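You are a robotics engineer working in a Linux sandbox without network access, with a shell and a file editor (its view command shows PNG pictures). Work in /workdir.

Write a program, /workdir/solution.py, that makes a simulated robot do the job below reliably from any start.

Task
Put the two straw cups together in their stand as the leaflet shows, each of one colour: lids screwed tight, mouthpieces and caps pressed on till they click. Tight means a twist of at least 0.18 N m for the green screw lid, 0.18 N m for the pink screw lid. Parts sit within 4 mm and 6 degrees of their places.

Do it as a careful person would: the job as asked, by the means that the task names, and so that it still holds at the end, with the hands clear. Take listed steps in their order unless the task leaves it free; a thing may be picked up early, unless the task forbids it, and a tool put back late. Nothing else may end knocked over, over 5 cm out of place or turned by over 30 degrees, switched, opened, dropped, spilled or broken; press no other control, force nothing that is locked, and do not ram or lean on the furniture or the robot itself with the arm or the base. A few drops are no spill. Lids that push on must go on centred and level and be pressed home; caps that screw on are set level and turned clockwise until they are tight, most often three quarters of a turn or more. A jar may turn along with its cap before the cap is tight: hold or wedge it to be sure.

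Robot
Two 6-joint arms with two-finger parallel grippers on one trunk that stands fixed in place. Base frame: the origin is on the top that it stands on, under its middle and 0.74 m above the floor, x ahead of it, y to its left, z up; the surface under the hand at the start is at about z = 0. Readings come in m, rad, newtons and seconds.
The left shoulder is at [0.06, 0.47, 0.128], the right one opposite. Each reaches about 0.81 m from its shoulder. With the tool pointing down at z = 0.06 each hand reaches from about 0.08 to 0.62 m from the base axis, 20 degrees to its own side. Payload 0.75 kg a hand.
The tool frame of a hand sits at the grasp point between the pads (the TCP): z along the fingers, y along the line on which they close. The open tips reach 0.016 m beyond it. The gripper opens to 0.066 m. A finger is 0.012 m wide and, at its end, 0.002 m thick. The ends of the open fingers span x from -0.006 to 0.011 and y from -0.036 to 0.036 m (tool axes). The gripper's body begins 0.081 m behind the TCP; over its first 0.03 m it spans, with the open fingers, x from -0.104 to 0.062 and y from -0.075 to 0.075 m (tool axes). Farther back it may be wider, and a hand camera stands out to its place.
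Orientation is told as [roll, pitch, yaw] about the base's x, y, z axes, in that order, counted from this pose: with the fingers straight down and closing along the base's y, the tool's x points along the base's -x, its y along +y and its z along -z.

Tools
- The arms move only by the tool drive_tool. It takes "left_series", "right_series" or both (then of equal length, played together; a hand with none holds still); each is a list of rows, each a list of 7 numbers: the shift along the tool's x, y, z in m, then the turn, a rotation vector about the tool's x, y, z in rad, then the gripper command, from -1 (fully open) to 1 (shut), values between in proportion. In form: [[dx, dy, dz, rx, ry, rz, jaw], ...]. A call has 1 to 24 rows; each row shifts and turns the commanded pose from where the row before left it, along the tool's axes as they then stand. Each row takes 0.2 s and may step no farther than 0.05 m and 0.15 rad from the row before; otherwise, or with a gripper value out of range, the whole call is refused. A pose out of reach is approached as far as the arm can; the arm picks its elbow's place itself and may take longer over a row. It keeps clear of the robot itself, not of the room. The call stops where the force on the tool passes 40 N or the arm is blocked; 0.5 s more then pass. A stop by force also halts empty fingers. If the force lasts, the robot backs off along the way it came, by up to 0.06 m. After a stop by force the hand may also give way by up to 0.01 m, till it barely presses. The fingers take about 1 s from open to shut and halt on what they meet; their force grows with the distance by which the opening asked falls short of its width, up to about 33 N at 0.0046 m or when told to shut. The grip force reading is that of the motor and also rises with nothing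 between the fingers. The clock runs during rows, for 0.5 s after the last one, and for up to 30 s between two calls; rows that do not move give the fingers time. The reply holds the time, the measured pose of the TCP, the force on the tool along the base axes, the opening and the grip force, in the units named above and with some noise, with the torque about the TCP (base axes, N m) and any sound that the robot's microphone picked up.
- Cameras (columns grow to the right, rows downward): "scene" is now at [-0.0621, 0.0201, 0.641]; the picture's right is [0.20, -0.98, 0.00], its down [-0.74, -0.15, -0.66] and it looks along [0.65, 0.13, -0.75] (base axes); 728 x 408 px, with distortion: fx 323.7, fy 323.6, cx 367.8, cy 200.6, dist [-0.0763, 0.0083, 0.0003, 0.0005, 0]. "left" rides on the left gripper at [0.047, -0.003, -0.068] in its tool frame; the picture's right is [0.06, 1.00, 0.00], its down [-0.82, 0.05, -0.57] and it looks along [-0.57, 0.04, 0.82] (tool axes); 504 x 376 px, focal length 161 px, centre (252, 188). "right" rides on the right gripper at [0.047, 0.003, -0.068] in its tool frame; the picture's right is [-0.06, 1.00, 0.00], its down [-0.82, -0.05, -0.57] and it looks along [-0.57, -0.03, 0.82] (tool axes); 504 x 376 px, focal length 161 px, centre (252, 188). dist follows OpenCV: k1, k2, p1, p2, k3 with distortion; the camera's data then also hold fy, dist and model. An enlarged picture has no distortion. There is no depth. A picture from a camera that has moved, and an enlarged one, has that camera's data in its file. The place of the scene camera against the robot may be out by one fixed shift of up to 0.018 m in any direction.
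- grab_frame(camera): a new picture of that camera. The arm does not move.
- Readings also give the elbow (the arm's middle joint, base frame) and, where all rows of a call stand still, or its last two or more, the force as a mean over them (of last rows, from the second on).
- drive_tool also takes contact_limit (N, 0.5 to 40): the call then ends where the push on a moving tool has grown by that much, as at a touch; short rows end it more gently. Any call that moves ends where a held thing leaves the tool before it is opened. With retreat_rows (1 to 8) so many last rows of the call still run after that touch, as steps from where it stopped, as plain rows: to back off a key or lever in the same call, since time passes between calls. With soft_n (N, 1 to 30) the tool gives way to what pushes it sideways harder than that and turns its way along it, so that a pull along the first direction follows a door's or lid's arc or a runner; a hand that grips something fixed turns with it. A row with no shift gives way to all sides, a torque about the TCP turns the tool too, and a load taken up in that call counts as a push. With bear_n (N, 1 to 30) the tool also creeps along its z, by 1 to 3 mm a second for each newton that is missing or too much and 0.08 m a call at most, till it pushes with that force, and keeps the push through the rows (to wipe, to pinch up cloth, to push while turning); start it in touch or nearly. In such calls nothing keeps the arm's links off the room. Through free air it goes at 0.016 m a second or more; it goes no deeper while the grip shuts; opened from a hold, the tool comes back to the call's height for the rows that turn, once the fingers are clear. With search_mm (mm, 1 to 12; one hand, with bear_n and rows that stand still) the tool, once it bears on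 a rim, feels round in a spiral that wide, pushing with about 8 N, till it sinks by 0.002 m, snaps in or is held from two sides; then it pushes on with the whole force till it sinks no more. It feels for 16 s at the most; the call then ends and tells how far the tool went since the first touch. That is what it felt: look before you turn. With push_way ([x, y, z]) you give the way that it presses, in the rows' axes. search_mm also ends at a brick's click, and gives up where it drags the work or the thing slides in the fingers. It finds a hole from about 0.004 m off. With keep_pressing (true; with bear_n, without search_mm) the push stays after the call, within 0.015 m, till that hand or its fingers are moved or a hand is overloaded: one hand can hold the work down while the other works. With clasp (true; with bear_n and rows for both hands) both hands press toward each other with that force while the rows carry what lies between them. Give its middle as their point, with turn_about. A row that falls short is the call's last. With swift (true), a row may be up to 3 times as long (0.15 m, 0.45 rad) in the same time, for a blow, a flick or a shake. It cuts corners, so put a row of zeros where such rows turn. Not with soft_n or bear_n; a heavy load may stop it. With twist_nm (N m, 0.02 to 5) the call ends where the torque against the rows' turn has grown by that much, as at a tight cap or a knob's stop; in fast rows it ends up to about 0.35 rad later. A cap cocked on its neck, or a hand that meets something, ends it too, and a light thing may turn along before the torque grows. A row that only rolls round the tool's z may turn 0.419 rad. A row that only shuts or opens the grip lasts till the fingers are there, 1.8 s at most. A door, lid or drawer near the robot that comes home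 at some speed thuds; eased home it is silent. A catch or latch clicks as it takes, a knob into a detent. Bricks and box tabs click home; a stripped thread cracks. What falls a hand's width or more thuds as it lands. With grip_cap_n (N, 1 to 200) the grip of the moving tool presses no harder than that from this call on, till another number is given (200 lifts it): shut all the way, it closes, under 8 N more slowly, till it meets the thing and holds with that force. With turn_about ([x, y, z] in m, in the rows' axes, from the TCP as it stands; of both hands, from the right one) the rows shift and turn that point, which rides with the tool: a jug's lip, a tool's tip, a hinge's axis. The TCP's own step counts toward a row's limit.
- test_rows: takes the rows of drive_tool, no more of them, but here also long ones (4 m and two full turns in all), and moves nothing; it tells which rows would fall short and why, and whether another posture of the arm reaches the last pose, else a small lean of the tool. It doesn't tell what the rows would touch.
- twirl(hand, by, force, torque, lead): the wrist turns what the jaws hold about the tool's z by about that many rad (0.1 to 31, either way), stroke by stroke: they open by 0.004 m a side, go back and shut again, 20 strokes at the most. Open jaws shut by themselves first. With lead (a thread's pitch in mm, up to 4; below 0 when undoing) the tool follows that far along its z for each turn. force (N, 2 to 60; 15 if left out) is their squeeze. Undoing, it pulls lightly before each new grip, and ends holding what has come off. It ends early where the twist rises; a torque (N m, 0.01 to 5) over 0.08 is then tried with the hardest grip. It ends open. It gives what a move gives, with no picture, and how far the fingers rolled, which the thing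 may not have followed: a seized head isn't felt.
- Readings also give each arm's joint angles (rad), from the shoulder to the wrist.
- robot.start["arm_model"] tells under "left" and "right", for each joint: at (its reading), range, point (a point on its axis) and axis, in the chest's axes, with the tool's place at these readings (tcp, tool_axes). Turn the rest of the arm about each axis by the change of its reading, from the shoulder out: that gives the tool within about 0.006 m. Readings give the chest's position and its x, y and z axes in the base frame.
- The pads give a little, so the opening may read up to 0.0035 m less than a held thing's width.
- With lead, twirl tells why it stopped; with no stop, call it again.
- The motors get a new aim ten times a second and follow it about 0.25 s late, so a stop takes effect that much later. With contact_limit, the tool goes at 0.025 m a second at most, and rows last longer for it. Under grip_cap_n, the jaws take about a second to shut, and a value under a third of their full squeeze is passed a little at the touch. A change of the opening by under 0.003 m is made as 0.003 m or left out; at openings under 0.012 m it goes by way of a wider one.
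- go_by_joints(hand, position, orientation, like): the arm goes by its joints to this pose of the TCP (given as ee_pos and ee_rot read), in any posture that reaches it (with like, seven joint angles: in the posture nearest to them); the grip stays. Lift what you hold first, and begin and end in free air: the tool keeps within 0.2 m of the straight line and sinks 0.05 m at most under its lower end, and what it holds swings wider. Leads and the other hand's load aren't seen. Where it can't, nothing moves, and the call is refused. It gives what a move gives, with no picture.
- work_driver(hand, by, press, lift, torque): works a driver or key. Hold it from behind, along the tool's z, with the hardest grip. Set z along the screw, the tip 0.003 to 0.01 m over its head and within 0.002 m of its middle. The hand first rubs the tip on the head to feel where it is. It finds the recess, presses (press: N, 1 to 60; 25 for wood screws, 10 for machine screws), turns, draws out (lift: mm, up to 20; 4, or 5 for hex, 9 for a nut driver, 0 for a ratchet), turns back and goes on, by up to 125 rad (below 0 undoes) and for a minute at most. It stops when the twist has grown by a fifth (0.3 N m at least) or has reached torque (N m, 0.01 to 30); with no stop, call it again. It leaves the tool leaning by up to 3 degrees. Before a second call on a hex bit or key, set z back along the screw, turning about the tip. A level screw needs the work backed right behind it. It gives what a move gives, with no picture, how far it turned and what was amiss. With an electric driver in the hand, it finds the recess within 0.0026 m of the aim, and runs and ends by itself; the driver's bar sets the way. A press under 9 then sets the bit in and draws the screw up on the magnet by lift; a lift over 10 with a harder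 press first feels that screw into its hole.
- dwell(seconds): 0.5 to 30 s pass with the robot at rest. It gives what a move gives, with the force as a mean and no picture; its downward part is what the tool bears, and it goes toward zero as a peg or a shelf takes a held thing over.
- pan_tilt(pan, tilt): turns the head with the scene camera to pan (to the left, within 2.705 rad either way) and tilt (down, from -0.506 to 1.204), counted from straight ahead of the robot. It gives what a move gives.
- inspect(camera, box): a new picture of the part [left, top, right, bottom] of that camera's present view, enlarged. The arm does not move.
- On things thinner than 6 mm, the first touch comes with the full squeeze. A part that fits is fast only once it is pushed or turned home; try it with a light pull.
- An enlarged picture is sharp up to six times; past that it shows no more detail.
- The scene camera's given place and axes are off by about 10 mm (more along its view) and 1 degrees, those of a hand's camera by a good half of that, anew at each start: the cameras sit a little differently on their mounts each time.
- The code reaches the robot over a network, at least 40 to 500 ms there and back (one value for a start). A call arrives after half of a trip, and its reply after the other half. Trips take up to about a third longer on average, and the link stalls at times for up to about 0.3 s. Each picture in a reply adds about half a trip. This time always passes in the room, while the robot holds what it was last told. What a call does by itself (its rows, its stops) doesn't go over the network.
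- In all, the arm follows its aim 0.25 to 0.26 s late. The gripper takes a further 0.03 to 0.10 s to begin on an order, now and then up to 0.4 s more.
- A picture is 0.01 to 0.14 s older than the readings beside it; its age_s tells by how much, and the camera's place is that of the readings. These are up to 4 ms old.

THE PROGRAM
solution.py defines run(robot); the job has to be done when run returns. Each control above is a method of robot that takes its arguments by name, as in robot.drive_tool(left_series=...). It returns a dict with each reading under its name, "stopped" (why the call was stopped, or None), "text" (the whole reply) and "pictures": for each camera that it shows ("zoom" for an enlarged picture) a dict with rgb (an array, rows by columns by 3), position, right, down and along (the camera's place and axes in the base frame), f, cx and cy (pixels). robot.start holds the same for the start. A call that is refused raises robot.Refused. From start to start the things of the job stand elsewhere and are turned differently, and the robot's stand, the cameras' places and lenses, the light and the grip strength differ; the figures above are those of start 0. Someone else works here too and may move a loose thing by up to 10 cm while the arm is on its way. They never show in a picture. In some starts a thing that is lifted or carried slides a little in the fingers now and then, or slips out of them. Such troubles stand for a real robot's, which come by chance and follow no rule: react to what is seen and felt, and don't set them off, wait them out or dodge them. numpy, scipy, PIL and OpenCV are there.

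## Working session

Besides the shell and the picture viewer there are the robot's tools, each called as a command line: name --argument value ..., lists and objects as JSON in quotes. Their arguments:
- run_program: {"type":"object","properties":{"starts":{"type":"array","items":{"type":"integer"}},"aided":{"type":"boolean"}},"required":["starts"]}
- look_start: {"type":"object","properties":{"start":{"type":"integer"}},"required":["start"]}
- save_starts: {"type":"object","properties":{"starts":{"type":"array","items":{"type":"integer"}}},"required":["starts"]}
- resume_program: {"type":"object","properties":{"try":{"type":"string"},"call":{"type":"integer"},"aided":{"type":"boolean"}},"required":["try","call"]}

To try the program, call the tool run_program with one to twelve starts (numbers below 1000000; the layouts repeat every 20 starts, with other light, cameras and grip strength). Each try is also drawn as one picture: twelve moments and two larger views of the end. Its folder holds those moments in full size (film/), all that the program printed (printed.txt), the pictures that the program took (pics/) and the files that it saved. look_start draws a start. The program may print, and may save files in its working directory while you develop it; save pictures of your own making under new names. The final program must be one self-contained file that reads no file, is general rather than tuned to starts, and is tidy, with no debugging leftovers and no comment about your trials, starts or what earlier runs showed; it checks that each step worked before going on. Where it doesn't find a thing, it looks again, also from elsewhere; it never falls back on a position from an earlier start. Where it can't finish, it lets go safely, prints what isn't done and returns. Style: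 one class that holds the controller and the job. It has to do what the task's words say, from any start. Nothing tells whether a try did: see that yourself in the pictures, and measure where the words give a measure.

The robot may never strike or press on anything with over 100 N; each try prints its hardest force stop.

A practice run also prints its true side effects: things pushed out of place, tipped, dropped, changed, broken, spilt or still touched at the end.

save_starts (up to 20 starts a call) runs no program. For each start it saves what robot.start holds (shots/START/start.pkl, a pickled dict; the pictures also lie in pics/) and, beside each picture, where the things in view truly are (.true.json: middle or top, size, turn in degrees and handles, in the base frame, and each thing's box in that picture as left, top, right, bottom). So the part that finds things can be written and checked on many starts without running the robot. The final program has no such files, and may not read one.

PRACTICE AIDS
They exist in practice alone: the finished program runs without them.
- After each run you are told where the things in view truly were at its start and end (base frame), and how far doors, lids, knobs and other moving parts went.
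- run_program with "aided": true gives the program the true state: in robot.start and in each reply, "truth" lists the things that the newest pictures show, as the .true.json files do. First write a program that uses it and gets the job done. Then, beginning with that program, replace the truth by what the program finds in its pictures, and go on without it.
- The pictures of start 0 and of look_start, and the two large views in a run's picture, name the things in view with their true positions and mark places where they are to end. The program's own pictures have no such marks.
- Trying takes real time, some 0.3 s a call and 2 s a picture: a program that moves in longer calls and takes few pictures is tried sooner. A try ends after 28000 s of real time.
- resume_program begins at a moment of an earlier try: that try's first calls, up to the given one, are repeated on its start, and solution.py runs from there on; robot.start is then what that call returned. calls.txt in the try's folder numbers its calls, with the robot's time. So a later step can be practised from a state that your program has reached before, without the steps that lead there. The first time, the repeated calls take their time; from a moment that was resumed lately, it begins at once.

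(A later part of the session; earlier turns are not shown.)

```bash
cd /workdir; python3 -c "
import pickle,json,numpy as np,cv2,scipy,PIL
print(np.__version__,cv2.__version__,scipy.__version__,PIL.__version__)
s=pickle.load(open('shots/0/start.pkl','rb'))
for k,v in s.items():
    if k=='pictures':
        for c,p in v.items(): print(c,{a:(b.shape if a=='rgb' else b) for a,b in p.items()})
    else: print(k,v)
for i in range(20):
    s=pickle.load(open(f'shots/{i}/start.pkl','rb'))
    print('--',i,s['left_ee_pos'],s['right_ee_pos'],s['head pan, tilt'] if 'head pan, tilt' in s else '')
    th={}
    for c in ['scene','left','right']:
        for t in json.load(open(f'shots/{i}/pics/000_{c}.true.json'))['things']: th[t['name']]=t
    for n in sorted(th):
        t=th[n]; print('  ',n,t.get('centre'),t.get('size'),t.get('yaw'),t.get('tilt'))
"; which gcc g++ cc clang; python3 -c "import torch" ; python3 -c "import sklearn"; python3 -c "import matplotlib"; python3 -c "import numba"
```

```text
2.3.5 4.12.0 1.16.1 12.3.0
stopped None
text time: 0.0
left_ee_pos: [0.321, 0.4246, 0.2993]
left_ee_rot: [0.002, 0.009, 0.002]
left_contact_force: [-0.4, -0.1, 0.0]
left_torque: [-0.06, -0.05, 0.0]
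left_finger_gap: 0.066
left_grasp_force: 0.1
left_joint angles: [0.173, -0.279, 0.0, 1.628, 0.0, 1.803, 0.175]
left_elbow: [0.035, 0.474, 0.433]
right_ee_pos: [0.3953, -0.4694, 0.2033]
right_ee_rot: [0.002, 0.014, 0.002]
right_contact_force: [0.2, -0.7, 0.3]
right_torque: [0.0, 0.03, 0.0]
right_finger_gap: 0.066
right_grasp_force: 0.0
right_joint angles: [0.002, -0.066, 0.0, 1.731, 0.002, 1.491, -0.002]
right_elbow: [0.1, -0.47, 0.4311]
chest position: [-0.0002, -0.0, 0.128]
chest axes: [[1.0, 0.0, 0.0], [0.0, 1.0, 0.0], [0.0, 0.0, 1.0]]
head pan, tilt: [0.202, 0.85]
time 0.0
left_ee_pos [0.321, 0.4246, 0.2993]
left_ee_rot [0.002, 0.009, 0.002]
left_contact_force [-0.4, -0.1, 0.0]
left_torque [-0.06, -0.05, 0.0]
left_finger_gap 0.066
left_grasp_force 0.1
left_joint angles [0.173, -0.279, 0.0, 1.628, 0.0, 1.803, 0.175]
left_elbow [0.035, 0.474, 0.433]
right_ee_pos [0.3953, -0.4694, 0.2033]
right_ee_rot [0.002, 0.014, 0.002]
right_contact_force [0.2, -0.7, 0.3]
right_torque [0.0, 0.03, 0.0]
right_finger_gap 0.066
right_grasp_force 0.0
right_joint angles [0.002, -0.066, 0.0, 1.731, 0.002, 1.491, -0.002]
right_elbow [0.1, -0.47, 0.4311]
chest position [-0.0002, -0.0, 0.128]
chest axes [[1.0, 0.0, 0.0], [0.0, 1.0, 0.0], [0.0, 0.0, 1.0]]
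head pan, tilt [0.202, 0.85]
scene {'position': array([-0.0621,  0.0201,  0.641 ]), 'right': array([ 0.2014, -0.9795,  0.    ]), 'down': array([-0.7358, -0.1513, -0.6601]), 'along': array([ 0.6466,  0.133 , -0.7512]), 'f': 323.7, 'cx': 367.8, 'cy': 200.6, 'fy': 323.6, 'dist': array([-0.0763,  0.0083,  0.0003,  0.0005,  0.    ]), 'model': 'radial', 'age_s': 0.025, 'rgb': (408, 728, 3)}
right {'position': array([ 0.3491, -0.4669,  0.2725]), 'right': array([ 5.700e-02,  9.983e-01, -3.000e-04]), 'down': array([ 0.8251, -0.0469,  0.5631]), 'along': array([ 0.5621, -0.0323, -0.8264]), 'f': 161.3, 'cx': 252.0, 'cy': 188.0, 'age_s': 0.031, 'rgb': (376, 504, 3)}
left {'position': array([0.2747, 0.4222, 0.3676]), 'right': array([-0.0626,  0.9981,  0.0016]), 'down': array([0.8219, 0.0506, 0.5673]), 'along': array([ 0.5662,  0.0369, -0.8235]), 'f': 161.3, 'cx': 252.0, 'cy': 188.0, 'age_s': 0.042, 'rgb': (376, 504, 3)}
arm_model {'left': {'at': [0.17244, -0.27978, 0.0, 1.62857, -0.0007, 1.80327, 0.17383], 'range': [[-3.05433, 3.05433], [-1.81514, 1.22173], [0.0, 0.0], [0.03491, 3.10669], [-3.05433, 3.05433], [-1.8326, 2.19911], [-3.05433, 3.05433]], 'point': [[0.06, 0.47, -0.048], [0.06, 0.47, 0.0], [0.06, 0.47, 0.0], [0.0348, 0.4744, 0.3048], [0.2269, 0.4409, 0.3489], [0.323, 0.4242, 0.3709], [0.322, 0.4244, 0.2662]], 'axis': [[0.0, 0.0, -1.0], [0.1716, 0.9852, 0.0], [0.0, 0.0, 0.0], [0.1716, 0.9852, 0.0], [-0.961, 0.1674, -0.2203], [0.1715, 0.9852, 0.0007], [0.0101, -0.0025, 0.9999]], 'slides': [False, False, False, False, False, False, False], 'tcp': [0.3211, 0.4247, 0.1712], 'tool_axes': [[-1.0, -0.0022, 0.0093], [-0.0022, 1.0, 0.0025], [-0.0093, 0.0025, -1.0]]}, 'right': {'at': [0.00105, -0.06615, 0.0, 1.73154, 0.00192, 1.49121, -0.00227], 'range': [[-3.05433, 3.05433], [-1.81514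, 1.22173], [0.0, 0.0], [0.03491, 3.10669], [-3.05433, 3.05433], [-1.8326, 2.19911], [-3.05433, 3.05433]], 'point': [[0.06, -0.47, -0.048], [0.06, -0.47, 0.0], [0.06, -0.47, 0.0], [0.0996, -0.47, 0.3033], [0.2987, -0.4698, 0.2844], [0.3982, -0.4697, 0.275], [0.3967, -0.4695, 0.1703]], 'axis': [[0.0, 0.0, 1.0], [-0.001, 1.0, 0.0], [0.0, 0.0, 0.0], [-0.001, 1.0, 0.0], [0.9955, 0.001, -0.0944], [-0.0008, 1.0, 0.002], [-0.015, 0.0019, -0.9999]], 'slides': [False, False, False, False, False, False, False], 'tcp': [0.3953, -0.4693, 0.0753], 'tool_axes': [[-0.9999, -0.0022, 0.0142], [-0.0022, 1.0, 0.002], [-0.0142, 0.0019, -0.9999]]}}
-- 0 [0.321, 0.4246, 0.2993] [0.3953, -0.4694, 0.2033] [0.202, 0.85]
   green cup [0.324, 0.402, 0.055] [0.06, 0.06, 0.092] 107.0 0
   green dust cap [0.265, 0.249, 0.031] [0.045, 0.045, 0.056] 163.0 90
   green handle ring [0.45, 0.418, 0.016] [0.121, 0.065, 0.047] -69.0 53
   green mouthpiece [0.189, -0.052, 0.017] [0.017, 0.017, 0.038] -89.0 90
   green screw lid [0.101, 0.323, 0.014] [0.06, 0.06, 0.027] -161.0 0
   green valve straw [0.193, 0.188, 0.021] [0.05, 0.05, 0.114] -86.0 81
   pink cup [0.184, 0.047, 0.055] [0.06, 0.06, 0.092] 169.0 0
   pink dust cap [0.205, -0.087, 0.031] [0.045, 0.045, 0.056] 131.0 90
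   pink handle ring [0.388, -0.235, 0.039] [0.121, 0.065, 0.047] -90.0 0
   pink mouthpiece [0.285, -0.15, 0.017] [0.017, 0.017, 0.038] -94.0 90
   pink screw lid [0.225, -0.24, 0.023] [0.06, 0.06, 0.027] -90.0 0
   pink valve straw [0.455, -0.158, 0.021] [0.05, 0.05, 0.114] -55.0 81
   yellow t-shirt [0.286, 0.668, 0.032] None None None
-- 1 [0.3479, 0.2314, 0.2483] [0.3508, -0.0385, 0.2198] [-0.099, 1.044]
   green cup [0.116, 0.27, 0.046] [0.06, 0.06, 0.092] 154.0 0
   green dust cap [0.499, 0.395, 0.022] [0.045, 0.045, 0.056] -19.0 90
   green handle ring [0.298, 0.379, 0.033] [0.121, 0.065, 0.047] 167.0 0
   green mouthpiece [0.211, 0.222, 0.017] [0.017, 0.017, 0.038] -75.0 90
   green screw lid [0.187, 0.035, 0.023] [0.06, 0.06, 0.027] -75.0 0
   green valve straw [0.273, 0.29, 0.027] [0.05, 0.05, 0.114] -33.0 75
   pink cup [0.211, 0.153, 0.055] [0.06, 0.06, 0.092] -170.0 0
   pink dust cap [0.145, -0.091, 0.022] [0.045, 0.045, 0.056] -18.0 90
   pink handle ring [0.388, -0.235, 0.039] [0.121, 0.065, 0.047] -90.0 0
   pink mouthpiece [0.235, -0.07, 0.017] [0.017, 0.017, 0.038] -59.0 90
   pink screw lid [0.225, -0.24, 0.023] [0.06, 0.06, 0.027] -90.0 0
   pink valve straw [0.488, -0.218, 0.057] [0.05, 0.05, 0.114] 110.0 0
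   straw cup board [0.31, 0.05, 0.044] [0.72, 0.27, 0.087] -90.0 0
   straw cup leaflet [0.59, 0.079, 0.133] [0.42, 0.193, 0.265] -89.0 0
   white cup stand [0.31, 0.05, 0.024] [0.23, 0.088, 0.03] -90.0 0
-- 2 [0.3226, 0.1426, 0.2213] [0.3336, -0.1156, 0.2623] [0.115, 1.037]
   green cup [0.102, 0.156, 0.028] [0.06, 0.06, 0.092] -104.0 88
   green dust cap [0.183, 0.171, 0.031] [0.045, 0.045, 0.056] -114.0 90
   green handle ring [0.445, 0.428, 0.016] [0.121, 0.065, 0.047] 113.0 53
   green mouthpiece [0.233, 0.032, 0.017] [0.017, 0.017, 0.038] 14.0 90
   green screw lid [0.053, 0.219, 0.014] [0.06, 0.06, 0.027] -81.0 0
   green valve straw [0.232, 0.294, 0.027] [0.05, 0.05, 0.114] -158.0 75
   pink cup [0.413, -0.018, 0.055] [0.06, 0.06, 0.092] -100.0 0
   pink dust cap [0.132, -0.076, 0.022] [0.045, 0.045, 0.056] 9.0 90
   pink handle ring [0.388, -0.235, 0.039] [0.121, 0.065, 0.047] -90.0 0
   pink mouthpiece [0.272, 0.227, 0.017] [0.017, 0.017, 0.038] -11.0 102
   pink screw lid [0.225, -0.24, 0.023] [0.06, 0.06, 0.027] -90.0 0
   pink valve straw [0.419, -0.101, 0.027] [0.05, 0.05, 0.114] 40.0 75
   straw cup board [0.31, 0.05, 0.044] [0.72, 0.27, 0.087] -90.0 0
   straw cup leaflet [0.592, 0.063, 0.133] [0.42, 0.193, 0.265] -89.0 0
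   white cup stand [0.31, 0.05, 0.024] [0.23, 0.088, 0.03] -90.0 0
-- 3 [0.3608, 0.357, 0.3033] [0.35, -0.045, 0.2199] [0.047, 1.04]
   green cup [0.306, 0.327, 0.055] [0.06, 0.06, 0.092] -19.0 0
   green dust cap [0.468, 0.235, 0.031] [0.045, 0.045, 0.056] 24.0 90
   green handle ring [0.405, 0.464, 0.022] [0.121, 0.065, 0.047] 86.0 48
   green mouthpiece [0.515, 0.128, 0.008] [0.017, 0.017, 0.038] 5.0 90
   green screw lid [0.24, 0.155, 0.023] [0.06, 0.06, 0.027] -169.0 0
   green valve straw [0.24, -0.028, 0.021] [0.05, 0.05, 0.114] 110.0 81
   pink cup [0.1, -0.014, 0.046] [0.06, 0.06, 0.092] -154.0 0
   pink dust cap [0.344, -0.405, 0.022] [0.045, 0.045, 0.056] -78.0 90
   pink handle ring [0.438, -0.185, 0.039] [0.121, 0.065, 0.047] -90.0 0
   pink mouthpiece [0.196, 0.236, 0.008] [0.017, 0.017, 0.038] 143.0 90
   pink screw lid [0.275, -0.19, 0.023] [0.06, 0.06, 0.027] -90.0 0
   pink valve straw [0.458, 0.025, 0.027] [0.05, 0.05, 0.114] 118.0 75
   straw cup board [0.36, 0.1, 0.044] [0.72, 0.27, 0.087] -90.0 0
   straw cup leaflet [0.635, 0.1, 0.133] [0.42, 0.193, 0.265] -90.0 0
   white cup stand [0.36, 0.1, 0.024] [0.23, 0.088, 0.03] -90.0 0
-- 4 [0.3619, 0.2077, 0.2215] [0.3321, -0.1179, 0.2205] [0.25, 1.031]
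   green cup [0.127, 0.084, 0.046] [0.06, 0.06, 0.092] 166.0 0
   green dust cap [0.526, 0.322, 0.025] [0.045, 0.045, 0.056] -36.0 102
   green handle ring [0.394, 0.351, 0.028] [0.121, 0.065, 0.047] -120.0 5
   green mouthpiece [0.476, -0.125, 0.017] [0.017, 0.017, 0.038] -65.0 90
   green screw lid [0.275, 0.29, 0.023] [0.06, 0.06, 0.027] -90.0 0
   green valve straw [0.475, 0.227, 0.024] [0.05, 0.05, 0.114] -75.0 68
   pink cup [0.463, -0.036, 0.055] [0.06, 0.06, 0.092] 121.0 0
   pink dust cap [0.224, -0.026, 0.031] [0.045, 0.045, 0.056] -68.0 90
   pink handle ring [0.438, -0.285, 0.039] [0.121, 0.065, 0.047] -90.0 0
   pink mouthpiece [0.26, 0.028, 0.017] [0.017, 0.017, 0.038] -2.0 90
   pink screw lid [0.275, -0.29, 0.023] [0.06, 0.06, 0.027] -90.0 0
   pink valve straw [0.162, -0.205, 0.057] [0.05, 0.05, 0.114] 94.0 0
   straw cup board [0.36, 0.0, 0.044] [0.72, 0.27, 0.087] -90.0 0
   straw cup leaflet [0.637, 0.003, 0.133] [0.42, 0.193, 0.265] -90.0 0
   white cup stand [0.36, 0.0, 0.024] [0.23, 0.088, 0.03] -90.0 0
-- 5 [0.2929, 0.1981, 0.2995] [0.3472, -0.065, 0.2195] [0.042, 1.049]
   green cup [0.256, 0.002, 0.055] [0.06, 0.06, 0.092] 38.0 0
   green dust cap [0.302, 0.329, 0.031] [0.045, 0.045, 0.056] 26.0 90
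   green handle ring [0.459, 0.324, 0.028] [0.121, 0.065, 0.047] 4.0 5
   green mouthpiece [0.461, 0.164, 0.017] [0.017, 0.017, 0.038] 122.0 90
   green screw lid [0.09, 0.262, 0.014] [0.06, 0.06, 0.027] 139.0 0
   green valve straw [0.195, 0.217, 0.057] [0.05, 0.05, 0.114] 178.0 0
   pink cup [0.479, 0.003, 0.055] [0.06, 0.06, 0.092] -170.0 0
   pink dust cap [0.325, -0.118, 0.031] [0.045, 0.045, 0.056] -76.0 90
   pink handle ring [0.438, -0.185, 0.039] [0.121, 0.065, 0.047] -90.0 0
   pink mouthpiece [0.179, -0.064, 0.008] [0.017, 0.017, 0.038] -88.0 90
   pink screw lid [0.275, -0.19, 0.023] [0.06, 0.06, 0.027] -90.0 0
   pink valve straw [0.215, 0.114, 0.057] [0.05, 0.05, 0.114] -175.0 0
   straw cup board [0.36, 0.1, 0.044] [0.72, 0.27, 0.087] -90.0 0
   straw cup leaflet [0.637, 0.11, 0.133] [0.42, 0.193, 0.265] -92.0 0
   white cup stand [0.36, 0.1, 0.024] [0.23, 0.088, 0.03] -90.0 0
-- 6 [0.3101, 0.1698, 0.275] [0.3257, -0.1344, 0.221] [0.024, 1.038]
   green cup [0.259, 0.003, 0.055] [0.06, 0.06, 0.092] -22.0 0
   green dust cap [0.366, 0.27, 0.031] [0.045, 0.045, 0.056] 113.0 90
   green handle ring [0.451, 0.439, 0.019] [0.121, 0.065, 0.047] -171.0 59
   green mouthpiece [0.484, 0.234, 0.017] [0.017, 0.017, 0.038] 40.0 90
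   green screw lid [0.1, 0.269, 0.014] [0.06, 0.06, 0.027] 164.0 0
   green valve straw [0.265, 0.375, 0.027] [0.05, 0.05, 0.114] 8.0 75
   pink cup [0.25, -0.095, 0.055] [0.06, 0.06, 0.092] -135.0 0
   pink dust cap [0.423, -0.337, 0.022] [0.045, 0.045, 0.056] 143.0 90
   pink handle ring [0.438, -0.185, 0.039] [0.121, 0.065, 0.047] -90.0 0
   pink mouthpiece [0.458, 0.05, 0.017] [0.017, 0.017, 0.038] -40.0 90
   pink screw lid [0.275, -0.19, 0.023] [0.06, 0.06, 0.027] -90.0 0
   pink valve straw [0.498, 0.006, 0.021] [0.05, 0.05, 0.114] 24.0 81
   straw cup board [0.36, 0.1, 0.044] [0.72, 0.27, 0.087] -90.0 0
   straw cup leaflet [0.635, 0.1, 0.133] [0.42, 0.193, 0.265] -90.0 0
   white cup stand [0.36, 0.1, 0.024] [0.23, 0.088, 0.03] -90.0 0
-- 7 [0.2878, 0.002, 0.22] [0.3291, -0.2576, 0.2225] [0.148, 0.92]
   green cup [0.461, 0.121, 0.055] [0.06, 0.06, 0.092] -112.0 0
   green dust cap [0.246, 0.007, 0.031] [0.045, 0.045, 0.056] 167.0 90
   green handle ring [0.403, 0.243, 0.033] [0.121, 0.065, 0.047] -16.0 0
   green mouthpiece [0.452, -0.144, 0.017] [0.017, 0.017, 0.038] 95.0 90
   green screw lid [0.28, 0.113, 0.023] [0.06, 0.06, 0.027] -124.0 0
   green valve straw [0.186, 0.091, 0.057] [0.05, 0.05, 0.114] 85.0 0
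   pink cup [0.227, -0.291, 0.055] [0.06, 0.06, 0.092] -124.0 0
   pink dust cap [0.477, -0.066, 0.031] [0.045, 0.045, 0.056] 132.0 90
   pink handle ring [0.438, -0.385, 0.039] [0.121, 0.065, 0.047] -90.0 0
   pink mouthpiece [0.53, -0.273, 0.008] [0.017, 0.017, 0.038] -150.0 90
   pink screw lid [0.275, -0.39, 0.023] [0.06, 0.06, 0.027] -90.0 0
   pink valve straw [0.464, -0.207, 0.025] [0.05, 0.05, 0.114] -107.0 70
   straw cup board [0.36, -0.1, 0.044] [0.72, 0.27, 0.087] -90.0 0
   straw cup leaflet [0.642, -0.082, 0.133] [0.42, 0.193, 0.265] -91.0 0
   white cup stand [0.36, -0.1, 0.024] [0.23, 0.088, 0.03] -90.0 0
-- 8 [0.316, 0.1591, 0.2922] [0.2767, -0.0825, 0.2733] [0.154, 1.089]
   green cup [0.105, 0.144, 0.046] [0.06, 0.06, 0.092] -148.0 0
   green dust cap [0.427, 0.051, 0.031] [0.045, 0.045, 0.056] 156.0 90
   green handle ring [0.446, 0.407, 0.024] [0.121, 0.065, 0.047] -65.0 0
   green mouthpiece [0.313, -0.128, 0.017] [0.017, 0.017, 0.038] 143.0 90
   green screw lid [0.287, 0.243, 0.023] [0.06, 0.06, 0.027] 23.0 0
   green valve straw [0.363, 0.434, 0.021] [0.05, 0.05, 0.114] 6.0 81
   pink cup [0.079, -0.113, 0.028] [0.06, 0.06, 0.092] 87.0 88
   pink dust cap [0.404, -0.06, 0.031] [0.045, 0.045, 0.056] 119.0 90
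   pink handle ring [0.388, -0.235, 0.039] [0.121, 0.065, 0.047] -90.0 0
   pink mouthpiece [0.205, -0.18, 0.017] [0.017, 0.017, 0.038] 73.0 90
   pink screw lid [0.225, -0.24, 0.023] [0.06, 0.06, 0.027] -90.0 0
   pink valve straw [0.485, -0.253, 0.057] [0.05, 0.05, 0.114] -62.0 0
   straw cup board [0.31, 0.05, 0.044] [0.72, 0.27, 0.087] -90.0 0
   straw cup leaflet [0.59, 0.061, 0.133] [0.42, 0.193, 0.265] -91.0 0
   white cup stand [0.31, 0.05, 0.024] [0.23, 0.088, 0.03] -90.0 0
-- 9 [0.3672, 0.1985, 0.2213] [0.3145, -0.159, 0.2218] [0.047, 0.897]
   green cup [0.267, 0.104, 0.055] [0.06, 0.06, 0.092] 98.0 0
   green dust cap [0.348, 0.183, 0.031] [0.045, 0.045, 0.056] -108.0 90
   green handle ring [0.546, 0.335, 0.018] [0.121, 0.065, 0.047] -38.0 58
   green mouthpiece [0.201, -0.197, 0.008] [0.017, 0.017, 0.038] 136.0 90
   green screw lid [0.25, 0.248, 0.023] [0.06, 0.06, 0.027] -68.0 0
   green valve straw [0.465, -0.099, 0.027] [0.05, 0.05, 0.114] 139.0 75
   pink cup [0.143, -0.047, 0.028] [0.06, 0.06, 0.092] -93.0 88
   pink dust cap [0.263, -0.388, 0.022] [0.045, 0.045, 0.056] -179.0 90
   pink handle ring [0.438, -0.285, 0.039] [0.121, 0.065, 0.047] -90.0 0
   pink mouthpiece [0.525, -0.18, 0.008] [0.017, 0.017, 0.038] -147.0 90
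   pink screw lid [0.275, -0.29, 0.023] [0.06, 0.06, 0.027] -90.0 0
   pink valve straw [0.338, -0.177, 0.027] [0.05, 0.05, 0.114] -159.0 75
   straw cup board [0.36, 0.0, 0.044] [0.72, 0.27, 0.087] -90.0 0
   straw cup leaflet [0.635, 0.0, 0.133] [0.42, 0.193, 0.265] -90.0 0
   white cup stand [0.36, 0.0, 0.024] [0.23, 0.088, 0.03] -90.0 0
-- 10 [0.2883, -0.0056, 0.2196] [0.2831, -0.3674, 0.3205] [0.154, 1.08]
   green cup [0.235, -0.005, 0.055] [0.06, 0.06, 0.092] 27.0 0
   green dust cap [0.27, 0.146, 0.031] [0.045, 0.045, 0.056] -40.0 90
   green handle ring [0.497, 0.288, 0.024] [0.121, 0.065, 0.047] -35.0 0
   green mouthpiece [0.261, -0.081, 0.017] [0.017, 0.017, 0.038] -155.0 90
   green screw lid [0.105, 0.09, 0.014] [0.06, 0.06, 0.027] -69.0 0
   green valve straw [0.373, 0.125, 0.027] [0.05, 0.05, 0.114] 15.0 75
   pink cup [0.232, -0.246, 0.055] [0.06, 0.06, 0.092] 167.0 0
   pink dust cap [0.523, -0.353, 0.022] [0.045, 0.045, 0.056] 156.0 90
   pink handle ring [0.438, -0.335, 0.039] [0.121, 0.065, 0.047] -90.0 0
   pink mouthpiece [0.207, -0.355, 0.008] [0.017, 0.017, 0.038] 154.0 90
   pink screw lid [0.275, -0.34, 0.023] [0.06, 0.06, 0.027] -90.0 0
   pink valve straw [0.203, -0.137, 0.057] [0.05, 0.05, 0.114] -26.0 0
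   straw cup board [0.36, -0.05, 0.044] [0.72, 0.27, 0.087] -90.0 0
   straw cup leaflet [0.627, -0.072, 0.133] [0.42, 0.193, 0.265] -92.0 0
   white cup stand [0.36, -0.05, 0.024] [0.23, 0.088, 0.03] -90.0 0
-- 11 [0.356, 0.2163, 0.2213] [0.3454, -0.0755, 0.2199] [0.033, 0.92]
   green cup [0.26, 0.138, 0.055] [0.06, 0.06, 0.092] -4.0 0
   green dust cap [0.456, 0.118, 0.031] [0.045, 0.045, 0.056] 37.0 90
   green handle ring [0.532, 0.299, 0.024] [0.121, 0.065, 0.047] -80.0 0
   green mouthpiece [0.181, 0.189, 0.008] [0.017, 0.017, 0.038] -66.0 90
   green screw lid [0.381, 0.336, 0.023] [0.06, 0.06, 0.027] -78.0 0
   green valve straw [0.198, 0.012, 0.057] [0.05, 0.05, 0.114] -4.0 0
   pink cup [0.103, -0.044, 0.046] [0.06, 0.06, 0.092] 116.0 0
   pink dust cap [0.191, -0.257, 0.022] [0.045, 0.045, 0.056] -30.0 90
   pink handle ring [0.438, -0.285, 0.039] [0.121, 0.065, 0.047] -90.0 0
   pink mouthpiece [0.19, 0.258, 0.008] [0.017, 0.017, 0.038] 0.0 90
   pink screw lid [0.275, -0.29, 0.023] [0.06, 0.06, 0.027] -90.0 0
   pink valve straw [0.452, -0.053, 0.027] [0.05, 0.05, 0.114] 43.0 75
   straw cup board [0.36, 0.0, 0.044] [0.72, 0.27, 0.087] -90.0 0
   straw cup leaflet [0.641, -0.006, 0.133] [0.42, 0.193, 0.265] -89.0 0
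   white cup stand [0.36, 0.0, 0.024] [0.23, 0.088, 0.03] -90.0 0
   yellow t-shirt [0.335, 0.618, 0.032] None None None
-- 12 [0.3783, 0.2712, 0.2531] [0.2874, -0.0233, 0.2195] [0.258, 1.016]
   green cup [0.351, 0.23, 0.055] [0.06, 0.06, 0.092] 63.0 0
   green dust cap [0.263, 0.062, 0.031] [0.045, 0.045, 0.056] 13.0 90
   green handle ring [0.495, 0.425, 0.016] [0.121, 0.065, 0.047] -6.0 53
   green mouthpiece [0.188, 0.119, 0.008] [0.017, 0.017, 0.038] 10.0 90
   green screw lid [0.306, 0.329, 0.023] [0.06, 0.06, 0.027] -45.0 0
   green valve straw [0.196, 0.304, 0.057] [0.05, 0.05, 0.114] 53.0 0
   pink cup [0.464, 0.094, 0.055] [0.06, 0.06, 0.092] 93.0 0
   pink dust cap [0.523, -0.244, 0.022] [0.045, 0.045, 0.056] -12.0 90
   pink handle ring [0.438, -0.235, 0.039] [0.121, 0.065, 0.047] -90.0 0
   pink mouthpiece [0.185, 0.193, 0.008] [0.017, 0.017, 0.038] -28.0 90
   pink screw lid [0.275, -0.24, 0.023] [0.06, 0.06, 0.027] -90.0 0
   pink valve straw [0.37, -0.116, 0.027] [0.05, 0.05, 0.114] 29.0 75
   straw cup board [0.36, 0.05, 0.044] [0.72, 0.27, 0.087] -90.0 0
   straw cup leaflet [0.641, 0.063, 0.133] [0.42, 0.193, 0.265] -91.0 0
   white cup stand [0.36, 0.05, 0.024] [0.23, 0.088, 0.03] -90.0 0
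-- 13 [0.288, 0.0059, 0.2193] [0.3435, -0.3756, 0.2484] [-0.042, 1.087]
   green cup [0.078, 0.113, 0.046] [0.06, 0.06, 0.092] 124.0 0
   green dust cap [0.143, -0.106, 0.022] [0.045, 0.045, 0.056] 180.0 90
   green handle ring [0.349, 0.317, 0.022] [0.121, 0.065, 0.047] -125.0 48
   green screw lid [0.316, 0.189, 0.023] [0.06, 0.06, 0.027] 103.0 0
   green valve straw [0.164, 0.013, 0.057] [0.05, 0.05, 0.114] -90.0 0
   pink cup [0.283, -0.446, 0.046] [0.06, 0.06, 0.092] -78.0 0
   pink dust cap [0.309, -0.335, 0.031] [0.045, 0.045, 0.056] 3.0 90
   pink handle ring [0.388, -0.335, 0.039] [0.121, 0.065, 0.047] -90.0 0
   pink mouthpiece [0.201, 0.172, 0.017] [0.017, 0.017, 0.038] 74.0 90
   pink screw lid [0.225, -0.34, 0.023] [0.06, 0.06, 0.027] -90.0 0
   pink valve straw [0.44, -0.085, 0.027] [0.05, 0.05, 0.114] -93.0 74
   straw cup board [0.31, -0.05, 0.044] [0.72, 0.27, 0.087] -90.0 0
   straw cup leaflet [0.588, -0.066, 0.133] [0.42, 0.193, 0.265] -89.0 0
   white cup stand [0.31, -0.05, 0.024] [0.23, 0.088, 0.03] -90.0 0
-- 14 [0.3234, 0.1407, 0.2551] [0.3187, -0.151, 0.2213] [-0.014, 1.117]
   green cup [0.482, 0.229, 0.055] [0.06, 0.06, 0.092] -19.0 0
   green dust cap [0.179, 0.157, 0.022] [0.045, 0.045, 0.056] -8.0 90
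   green handle ring [0.443, 0.38, 0.019] [0.121, 0.065, 0.047] -57.0 59
   green mouthpiece [0.257, 0.125, 0.017] [0.017, 0.017, 0.038] 5.0 90
   green screw lid [0.124, 0.271, 0.014] [0.06, 0.06, 0.027] 159.0 0
   green valve straw [0.221, 0.007, 0.021] [0.05, 0.05, 0.114] 89.0 81
   pink cup [0.329, -0.202, 0.055] [0.06, 0.06, 0.092] 66.0 0
   pink dust cap [0.19, -0.327, 0.022] [0.045, 0.045, 0.056] -102.0 90
   pink handle ring [0.438, -0.285, 0.039] [0.121, 0.065, 0.047] -90.0 0
   pink mouthpiece [0.282, -0.042, 0.017] [0.017, 0.017, 0.038] -163.0 90
   pink screw lid [0.275, -0.29, 0.023] [0.06, 0.06, 0.027] -90.0 0
   pink valve straw [0.219, -0.045, 0.024] [0.05, 0.05, 0.114] 84.0 68
   straw cup board [0.36, 0.0, 0.044] [0.72, 0.27, 0.087] -90.0 0
   straw cup leaflet [0.635, 0.0, 0.133] [0.42, 0.193, 0.265] -90.0 0
   white cup stand [0.36, 0.0, 0.024] [0.23, 0.088, 0.03] -90.0 0
-- 15 [0.3234, 0.1407, 0.2213] [0.3455, -0.0726, 0.2202] [0.054, 1.04]
   green cup [0.203, 0.204, 0.055] [0.06, 0.06, 0.092] 87.0 0
   green dust cap [0.474, 0.306, 0.022] [0.045, 0.045, 0.056] -70.0 90
   green handle ring [0.318, 0.435, 0.019] [0.121, 0.065, 0.047] 128.0 59
   green mouthpiece [0.329, -0.143, 0.017] [0.017, 0.017, 0.038] 14.0 90
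   green screw lid [0.125, 0.182, 0.014] [0.06, 0.06, 0.027] -179.0 0
   green valve straw [0.447, 0.136, 0.024] [0.05, 0.05, 0.114] -126.0 68
   pink cup [0.21, -0.086, 0.055] [0.06, 0.06, 0.092] 83.0 0
   pink dust cap [0.139, -0.188, 0.022] [0.045, 0.045, 0.056] -83.0 90
   pink handle ring [0.388, -0.235, 0.039] [0.121, 0.065, 0.047] -90.0 0
   pink mouthpiece [0.33, -0.302, 0.017] [0.017, 0.017, 0.038] 167.0 90
   pink screw lid [0.225, -0.24, 0.023] [0.06, 0.06, 0.027] -90.0 0
   pink valve straw [0.445, 0.046, 0.024] [0.05, 0.05, 0.114] -57.0 68
   straw cup board [0.31, 0.05, 0.044] [0.72, 0.27, 0.087] -90.0 0
   straw cup leaflet [0.585, 0.05, 0.133] [0.42, 0.193, 0.265] -90.0 0
   white cup stand [0.31, 0.05, 0.024] [0.23, 0.088, 0.03] -90.0 0
-- 16 [0.39, 0.242, 0.2215] [0.343, -0.0799, 0.2202] [0.171, 0.97]
   green cup [0.25, 0.222, 0.055] [0.06, 0.06, 0.092] -49.0 0
   green dust cap [0.468, 0.384, 0.025] [0.045, 0.045, 0.056] 30.0 105
   green handle ring [0.326, 0.423, 0.028] [0.121, 0.065, 0.047] -70.0 5
   green mouthpiece [0.451, 0.126, 0.012] [0.017, 0.017, 0.038] -46.0 76
   green screw lid [0.116, 0.288, 0.014] [0.06, 0.06, 0.027] -105.0 0
   green valve straw [0.463, 0.196, 0.018] [0.05, 0.05, 0.114] -32.0 75
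   pink cup [0.536, -0.215, 0.046] [0.06, 0.06, 0.092] 14.0 0
   pink dust cap [0.233, 0.069, 0.031] [0.045, 0.045, 0.056] 6.0 90
   pink handle ring [0.388, -0.235, 0.039] [0.121, 0.065, 0.047] -90.0 0
   pink mouthpiece [0.161, 0.046, 0.011] [0.017, 0.017, 0.038] 146.0 81
   pink screw lid [0.225, -0.24, 0.023] [0.06, 0.06, 0.027] -90.0 0
   pink valve straw [0.192, -0.329, 0.057] [0.05, 0.05, 0.114] -161.0 0
   straw cup board [0.31, 0.05, 0.044] [0.72, 0.27, 0.087] -90.0 0
   straw cup leaflet [0.585, 0.05, 0.133] [0.42, 0.193, 0.265] -90.0 0
   white cup stand [0.31, 0.05, 0.024] [0.23, 0.088, 0.03] -90.0 0
-- 17 [0.2994, 0.1886, 0.2946] [0.3398, -0.0961, 0.2497] [0.227, 0.998]
   green cup [0.298, 0.218, 0.055] [0.06, 0.06, 0.092] -116.0 0
   green dust cap [0.131, 0.32, 0.022] [0.045, 0.045, 0.056] 170.0 90
   green handle ring [0.367, 0.437, 0.019] [0.121, 0.065, 0.047] 36.0 59
   green mouthpiece [0.301, -0.135, 0.017] [0.017, 0.017, 0.038] -11.0 90
   green screw lid [0.075, 0.234, 0.014] [0.06, 0.06, 0.027] -8.0 0
   green valve straw [0.459, 0.165, 0.018] [0.05, 0.05, 0.114] -16.0 75
   pink cup [0.193, -0.089, 0.055] [0.06, 0.06, 0.092] -110.0 0
   pink dust cap [0.146, -0.286, 0.022] [0.045, 0.045, 0.056] -9.0 90
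   pink handle ring [0.388, -0.235, 0.039] [0.121, 0.065, 0.047] -90.0 0
   pink mouthpiece [0.263, 0.29, 0.017] [0.017, 0.017, 0.038] -65.0 90
   pink screw lid [0.225, -0.24, 0.023] [0.06, 0.06, 0.027] -90.0 0
   pink valve straw [0.41, 0.018, 0.027] [0.05, 0.05, 0.114] -48.0 74
   straw cup board [0.31, 0.05, 0.044] [0.72, 0.27, 0.087] -90.0 0
   straw cup leaflet [0.594, 0.031, 0.133] [0.42, 0.193, 0.265] -90.0 0
   white cup stand [0.31, 0.05, 0.024] [0.23, 0.088, 0.03] -90.0 0
-- 18 [0.3856, 0.278, 0.2457] [0.3494, -0.0501, 0.2195] [0.136, 0.977]
   green cup [0.278, 0.218, 0.055] [0.06, 0.06, 0.092] -102.0 0
   green dust cap [0.24, 0.131, 0.031] [0.045, 0.045, 0.056] -76.0 90
   green handle ring [0.509, 0.381, 0.024] [0.121, 0.065, 0.047] -72.0 0
   green mouthpiece [0.182, -0.084, 0.008] [0.017, 0.017, 0.038] 99.0 90
   green screw lid [0.233, 0.325, 0.023] [0.06, 0.06, 0.027] 154.0 0
   green valve straw [0.51, 0.231, 0.021] [0.05, 0.05, 0.114] -90.0 81
   pink cup [0.092, -0.042, 0.046] [0.06, 0.06, 0.092] -89.0 0
   pink dust cap [0.175, -0.246, 0.022] [0.045, 0.045, 0.056] 141.0 90
   pink handle ring [0.438, -0.235, 0.039] [0.121, 0.065, 0.047] -90.0 0
   pink mouthpiece [0.205, -0.044, 0.008] [0.017, 0.017, 0.038] -69.0 88
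   pink screw lid [0.275, -0.24, 0.023] [0.06, 0.06, 0.027] -90.0 0
   pink valve straw [0.382, -0.128, 0.027] [0.05, 0.05, 0.114] 123.0 75
   straw cup board [0.36, 0.05, 0.044] [0.72, 0.27, 0.087] -90.0 0
   straw cup leaflet [0.639, 0.068, 0.133] [0.42, 0.193, 0.265] -91.0 0
   white cup stand [0.36, 0.05, 0.024] [0.23, 0.088, 0.03] -90.0 0
   yellow t-shirt [0.336, 0.668, 0.032] None None None
-- 19 [0.3202, 0.148, 0.2208] [0.3351, -0.1085, 0.2204] [0.22, 1.052]
   green cup [0.088, 0.261, 0.029] [0.06, 0.06, 0.092] 94.0 87
   green dust cap [0.287, 0.342, 0.031] [0.045, 0.045, 0.056] 174.0 90
   green handle ring [0.388, 0.335, 0.039] [0.121, 0.065, 0.047] -90.0 0
   green mouthpiece [0.182, 0.171, 0.017] [0.017, 0.017, 0.038] -135.0 90
   green screw lid [0.253, 0.217, 0.023] [0.06, 0.06, 0.027] 18.0 0
   green valve straw [0.409, 0.099, 0.027] [0.05, 0.05, 0.114] 130.0 75
   pink cup [0.314, -0.123, 0.055] [0.06, 0.06, 0.092] -110.0 0
   pink dust cap [0.43, 0.017, 0.031] [0.045, 0.045, 0.056] 138.0 90
   pink handle ring [0.388, -0.235, 0.039] [0.121, 0.065, 0.047] -90.0 0
   pink mouthpiece [0.438, -0.05, 0.017] [0.017, 0.017, 0.038] -113.0 90
   pink screw lid [0.225, -0.24, 0.023] [0.06, 0.06, 0.027] -90.0 0
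   pink valve straw [0.168, -0.017, 0.057] [0.05, 0.05, 0.114] -159.0 0
   straw cup board [0.31, 0.05, 0.044] [0.72, 0.27, 0.087] -90.0 0
   straw cup leaflet [0.585, 0.05, 0.133] [0.42, 0.193, 0.265] -90.0 0
   white cup stand [0.31, 0.05, 0.024] [0.23, 0.088, 0.03] -90.0 0which: no gcc in (/usr/local/sbin:/usr/local/bin:/usr/sbin:/usr/bin:/sbin:/bin)
which: no g++ in (/usr/local/sbin:/usr/local/bin:/usr/sbin:/usr/bin:/sbin:/bin)
which: no cc in (/usr/local/sbin:/usr/local/bin:/usr/sbin:/usr/bin:/sbin:/bin)
which: no clang in (/usr/local/sbin:/usr/local/bin:/usr/sbin:/usr/bin:/sbin:/bin)
Traceback (most recent call last):
  File "<string>", line 1, in <module>
    import torch
ModuleNotFoundError: No module named 'torch'
Traceback (most recent call last):
  File "<string>", line 1, in <module>
    import sklearn
ModuleNotFoundError: No module named 'sklearn'
Traceback (most recent call last):
  File "<string>", line 1, in <module>
    import matplotlib
ModuleNotFoundError: No module named 'matplotlib'
Traceback (most recent call last):
  File "<string>", line 1, in <module>
    import numba
ModuleNotFoundError: No module named 'numba'
```

```bash
cd /workdir; python3 -c "
import pickle,numpy as np,cv2
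for g in range(0,20,6):
    ims=[pickle.load(open(f'shots/{i}/start.pkl','rb'))['pictures']['scene']['rgb'] for i in range(g,min(g+6,20))]
    while len(ims)%2: ims.append(ims[0]*0)
    m=np.vstack([np.hstack(ims[i:i+2]) for i in range(0,len(ims),2)])
    cv2.imwrite(f'pics/m{g}.png',m[...,::-1])
"
```

```text
(no output)
```

View /workdir/pics/m0.png

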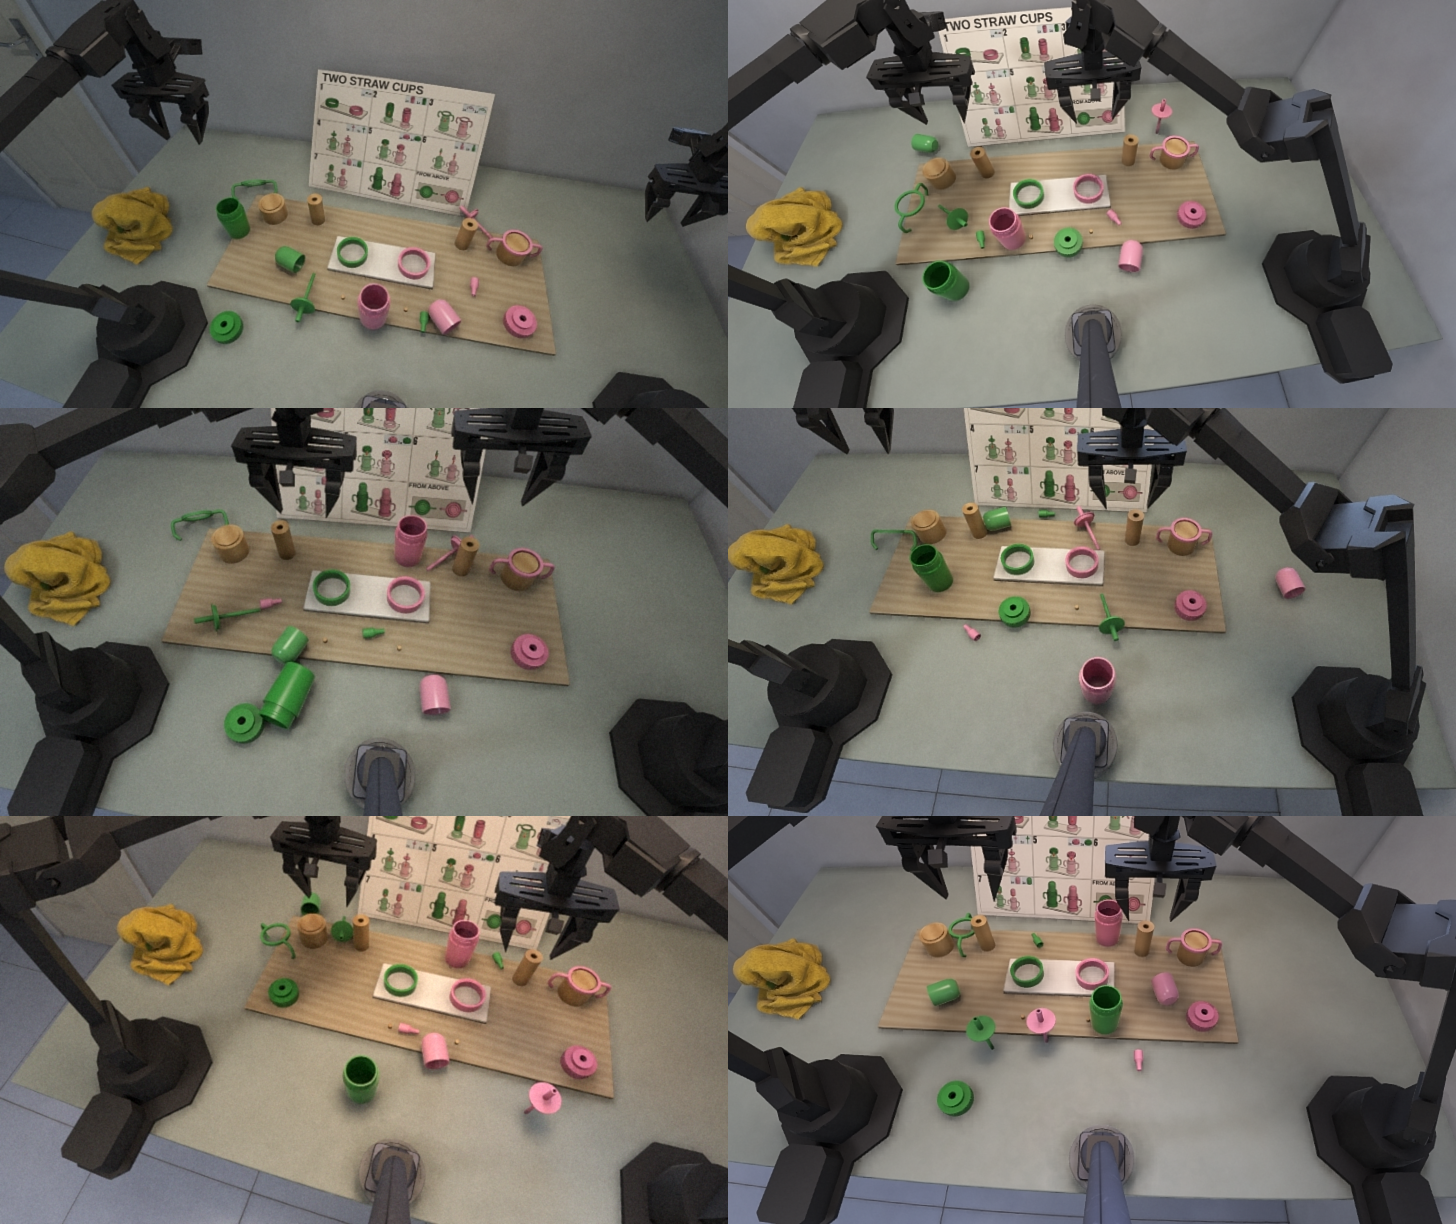

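```bash
cd /workdir; cat > solution.py <<'E'
import pickle, time
def run(robot):
    print(robot.start.get('truth'))
    for box in [[300,60,500,215],[310,80,380,135],[365,85,435,140],[425,90,495,145],[305,115,375,165],[360,120,430,170],[415,128,485,182],[305,148,375,200],[355,155,425,205],[410,165,480,215],
                [205,170,335,250],[265,235,385,330],[350,275,470,345],[440,195,560,275],[490,295,560,345],[325,225,445,295]]:
        t=time.time()
        r=robot.inspect(camera='scene',box=box)
        print(time.time()-t, r['time'] if 'time' in r else None,{k:(v.shape if k=='rgb' else v) for k,v in r['pictures']['zoom'].items()})
    print(r['text'])
    print(r.keys())
E
```

```text
(no output)
```

run_program --starts '[0]' --aided true

```text
start 0: the program ran to its end; ended at 3 s after 16 calls; force stops 0; side effects: none; picture: runs/002_start0/film.png
truly, at the start (base frame, m): green cup middle [0.324, 0.402, 0.055], turned 107.0 degrees; green handle ring middle [0.45, 0.418, 0.016], turned -69.0 degrees; green valve straw middle [0.193, 0.188, 0.021], turned -86.0 degrees; pink cup middle [0.184, 0.047, 0.055], turned 169.0 degrees; pink handle ring middle [0.388, -0.235, 0.039], turned -90.0 degrees; pink valve straw middle [0.455, -0.158, 0.021], turned -55.0 degrees; green screw lid middle [0.101, 0.323, 0.014], turned -161.0 degrees; green mouthpiece middle [0.189, -0.052, 0.017], turned -89.0 degrees; green dust cap middle [0.265, 0.249, 0.031], turned 163.0 degrees; pink screw lid middle [0.225, -0.24, 0.023], turned -90.0 degrees; pink mouthpiece middle [0.285, -0.15, 0.017], turned -94.0 degrees; pink dust cap middle [0.205, -0.087, 0.031], turned 131.0 degrees; yellow t-shirt middle [0.286, 0.668, 0.032], its own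 corners (two of the hem, then the upper outer ends) [[0.29, 0.589, 0.001], [0.282, 0.661, 0.001], [0.384, 0.717, 0.001], [0.209, 0.613, 0.001]], the middle of its top edge [0.309, 0.752, 0.005], 21% lying open
truly, at the end (base frame, m): green cup middle [0.324, 0.402, 0.055], turned 107.0 degrees; green handle ring middle [0.45, 0.418, 0.016], turned -69.0 degrees; green valve straw middle [0.193, 0.188, 0.021], turned -86.0 degrees; pink cup middle [0.184, 0.047, 0.055], turned 169.0 degrees; pink handle ring middle [0.388, -0.235, 0.039], turned -90.0 degrees; pink valve straw middle [0.455, -0.158, 0.021], turned -55.0 degrees; green screw lid middle [0.101, 0.323, 0.014], turned -161.0 degrees; green mouthpiece middle [0.189, -0.052, 0.017], turned -89.0 degrees; green dust cap middle [0.265, 0.249, 0.031], turned 163.0 degrees; pink screw lid middle [0.225, -0.24, 0.023], turned -90.0 degrees; pink mouthpiece middle [0.285, -0.15, 0.017], turned -94.0 degrees; pink dust cap middle [0.205, -0.087, 0.031], turned 131.0 degrees; yellow t-shirt middle [0.286, 0.668, 0.032], its own corners (two of the hem, then the upper outer ends) [[0.29, 0.589, 0.001], [0.282, 0.661, 0.001], [0.384, 0.717, 0.001], [0.209, 0.613, 0.001]], the middle of its top edge [0.309, 0.752, 0.005], 21% lying open
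2529.1, 'cx': 582.5, 'cy': 413.0, 'age_s': 0.046, 'rgb': (409, 728, 3)}
0.39226531982421875 None {'position': array([-0.0621,  0.0201,  0.641 ]), 'right': array([ 0.2014, -0.9795,  0.    ]), 'down': array([-0.7358, -0.1513, -0.6601]), 'along': array([ 0.6466,  0.133 , -0.7512]), 'f': 2637.8, 'cx': 182.5, 'cy': 372.7, 'age_s': 0.039, 'rgb': (409, 728, 3)}
0.3559720516204834 None {'position': array([-0.0621,  0.0201,  0.641 ]), 'right': array([ 0.2014, -0.9795,  0.    ]), 'down': array([-0.7358, -0.1513, -0.6601]), 'along': array([ 0.6466,  0.133 , -0.7512]), 'f': 2618.2, 'cx': -265.4, 'cy': 291.1, 'age_s': 0.032, 'rgb': (409, 728, 3)}
0.37677597999572754 None {'position': array([-0.0621,  0.0201,  0.641 ]), 'right': array([ 0.2014, -0.9795,  0.    ]), 'down': array([-0.7358, -0.1513, -0.6601]), 'along': array([ 0.6466,  0.133 , -0.7512]), 'f': 1616.5, 'cx': 861.5, 'cy': 156.3, 'age_s': 0.049, 'rgb': (409, 728, 3)}
0.39069032669067383 None {'position': array([-0.0621,  0.0201,  0.641 ]), 'right': array([ 0.2014, -0.9795,  0.    ]), 'down': array([-0.7358, -0.1513, -0.6601]), 'along': array([ 0.6466,  0.133 , -0.7512]), 'f': 1354.4, 'cx': 547.3, 'cy': -144.0, 'age_s': 0.042, 'rgb': (409, 728, 3)}
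0.417891263961792 None {'position': array([-0.0621,  0.0201,  0.641 ]), 'right': array([ 0.2014, -0.9795,  0.    ]), 'down': array([-0.7358, -0.1513, -0.6601]), 'along': array([ 0.6466,  0.133 , -0.7512]), 'f': 1811.6, 'cx': 122.0, 'cy': -418.2, 'age_s': 0.036, 'rgb': (409, 728, 3)}
0.4547545909881592 None {'position': array([-0.0621,  0.0201,  0.641 ]), 'right': array([ 0.2014, -0.9795,  0.    ]), 'down': array([-0.7358, -0.1513, -0.6601]), 'along': array([ 0.6466,  0.133 , -0.7512]), 'f': 1603.7, 'cx': -306.5, 'cy': 28.7, 'age_s': 0.029, 'rgb': (409, 728, 3)}
0.38526058197021484 None {'position': array([-0.0621,  0.0201,  0.641 ]), 'right': array([ 0.2014, -0.9795,  0.    ]), 'down': array([-0.7358, -0.1513, -0.6601]), 'along': array([ 0.6466,  0.133 , -0.7512]), 'f': 2416.5, 'cx': -848.6, 'cy': -716.8, 'age_s': 0.046, 'rgb': (409, 728, 3)}
0.3993415832519531 None {'position': array([-0.0621,  0.0201,  0.641 ]), 'right': array([ 0.2014, -0.9795,  0.    ]), 'down': array([-0.7358, -0.1513, -0.6601]), 'along': array([ 0.6466,  0.133 , -0.7512]), 'f': 1861.7, 'cx': 263.6, 'cy': -140.3, 'age_s': 0.049, 'rgb': (409, 728, 3)}
5.75 times; it has an f, cx and cy of its own
dict_keys(['stopped', 'text', '5.75 times; it has an f, cx and cy of its own', 'truth', 'pictures'])
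```

```bash
cd /workdir; ls runs runs/002_start0 runs/002_start0/pics; cat runs/002_start0/calls.txt | head
```

```text
runs:
002_start0

runs/002_start0:
calls.txt
film
film.png
pics
printed.txt
solution.py

runs/002_start0/pics:
000_left.json
000_left.png
000_right.json
000_right.png
000_scene.json
000_scene.png
001_zoom.json
001_zoom.png
002_zoom.json
002_zoom.png
003_zoom.json
003_zoom.png
004_zoom.json
004_zoom.png
005_zoom.json
005_zoom.png
006_zoom.json
006_zoom.png
007_zoom.json
007_zoom.png
008_zoom.json
008_zoom.png
009_zoom.json
009_zoom.png
010_zoom.json
010_zoom.png
011_zoom.json
011_zoom.png
012_zoom.json
012_zoom.png
013_zoom.json
013_zoom.png
014_zoom.json
014_zoom.png
015_zoom.json
015_zoom.png
016_zoom.json
016_zoom.png
1 0.1 s inspect
2 0.3 s inspect
3 0.4 s inspect
4 0.6 s inspect
5 0.7 s inspect
6 0.9 s inspect
7 1.1 s inspect
8 1.2 s inspect
9 1.4 s inspect
10 1.5 s inspect
```

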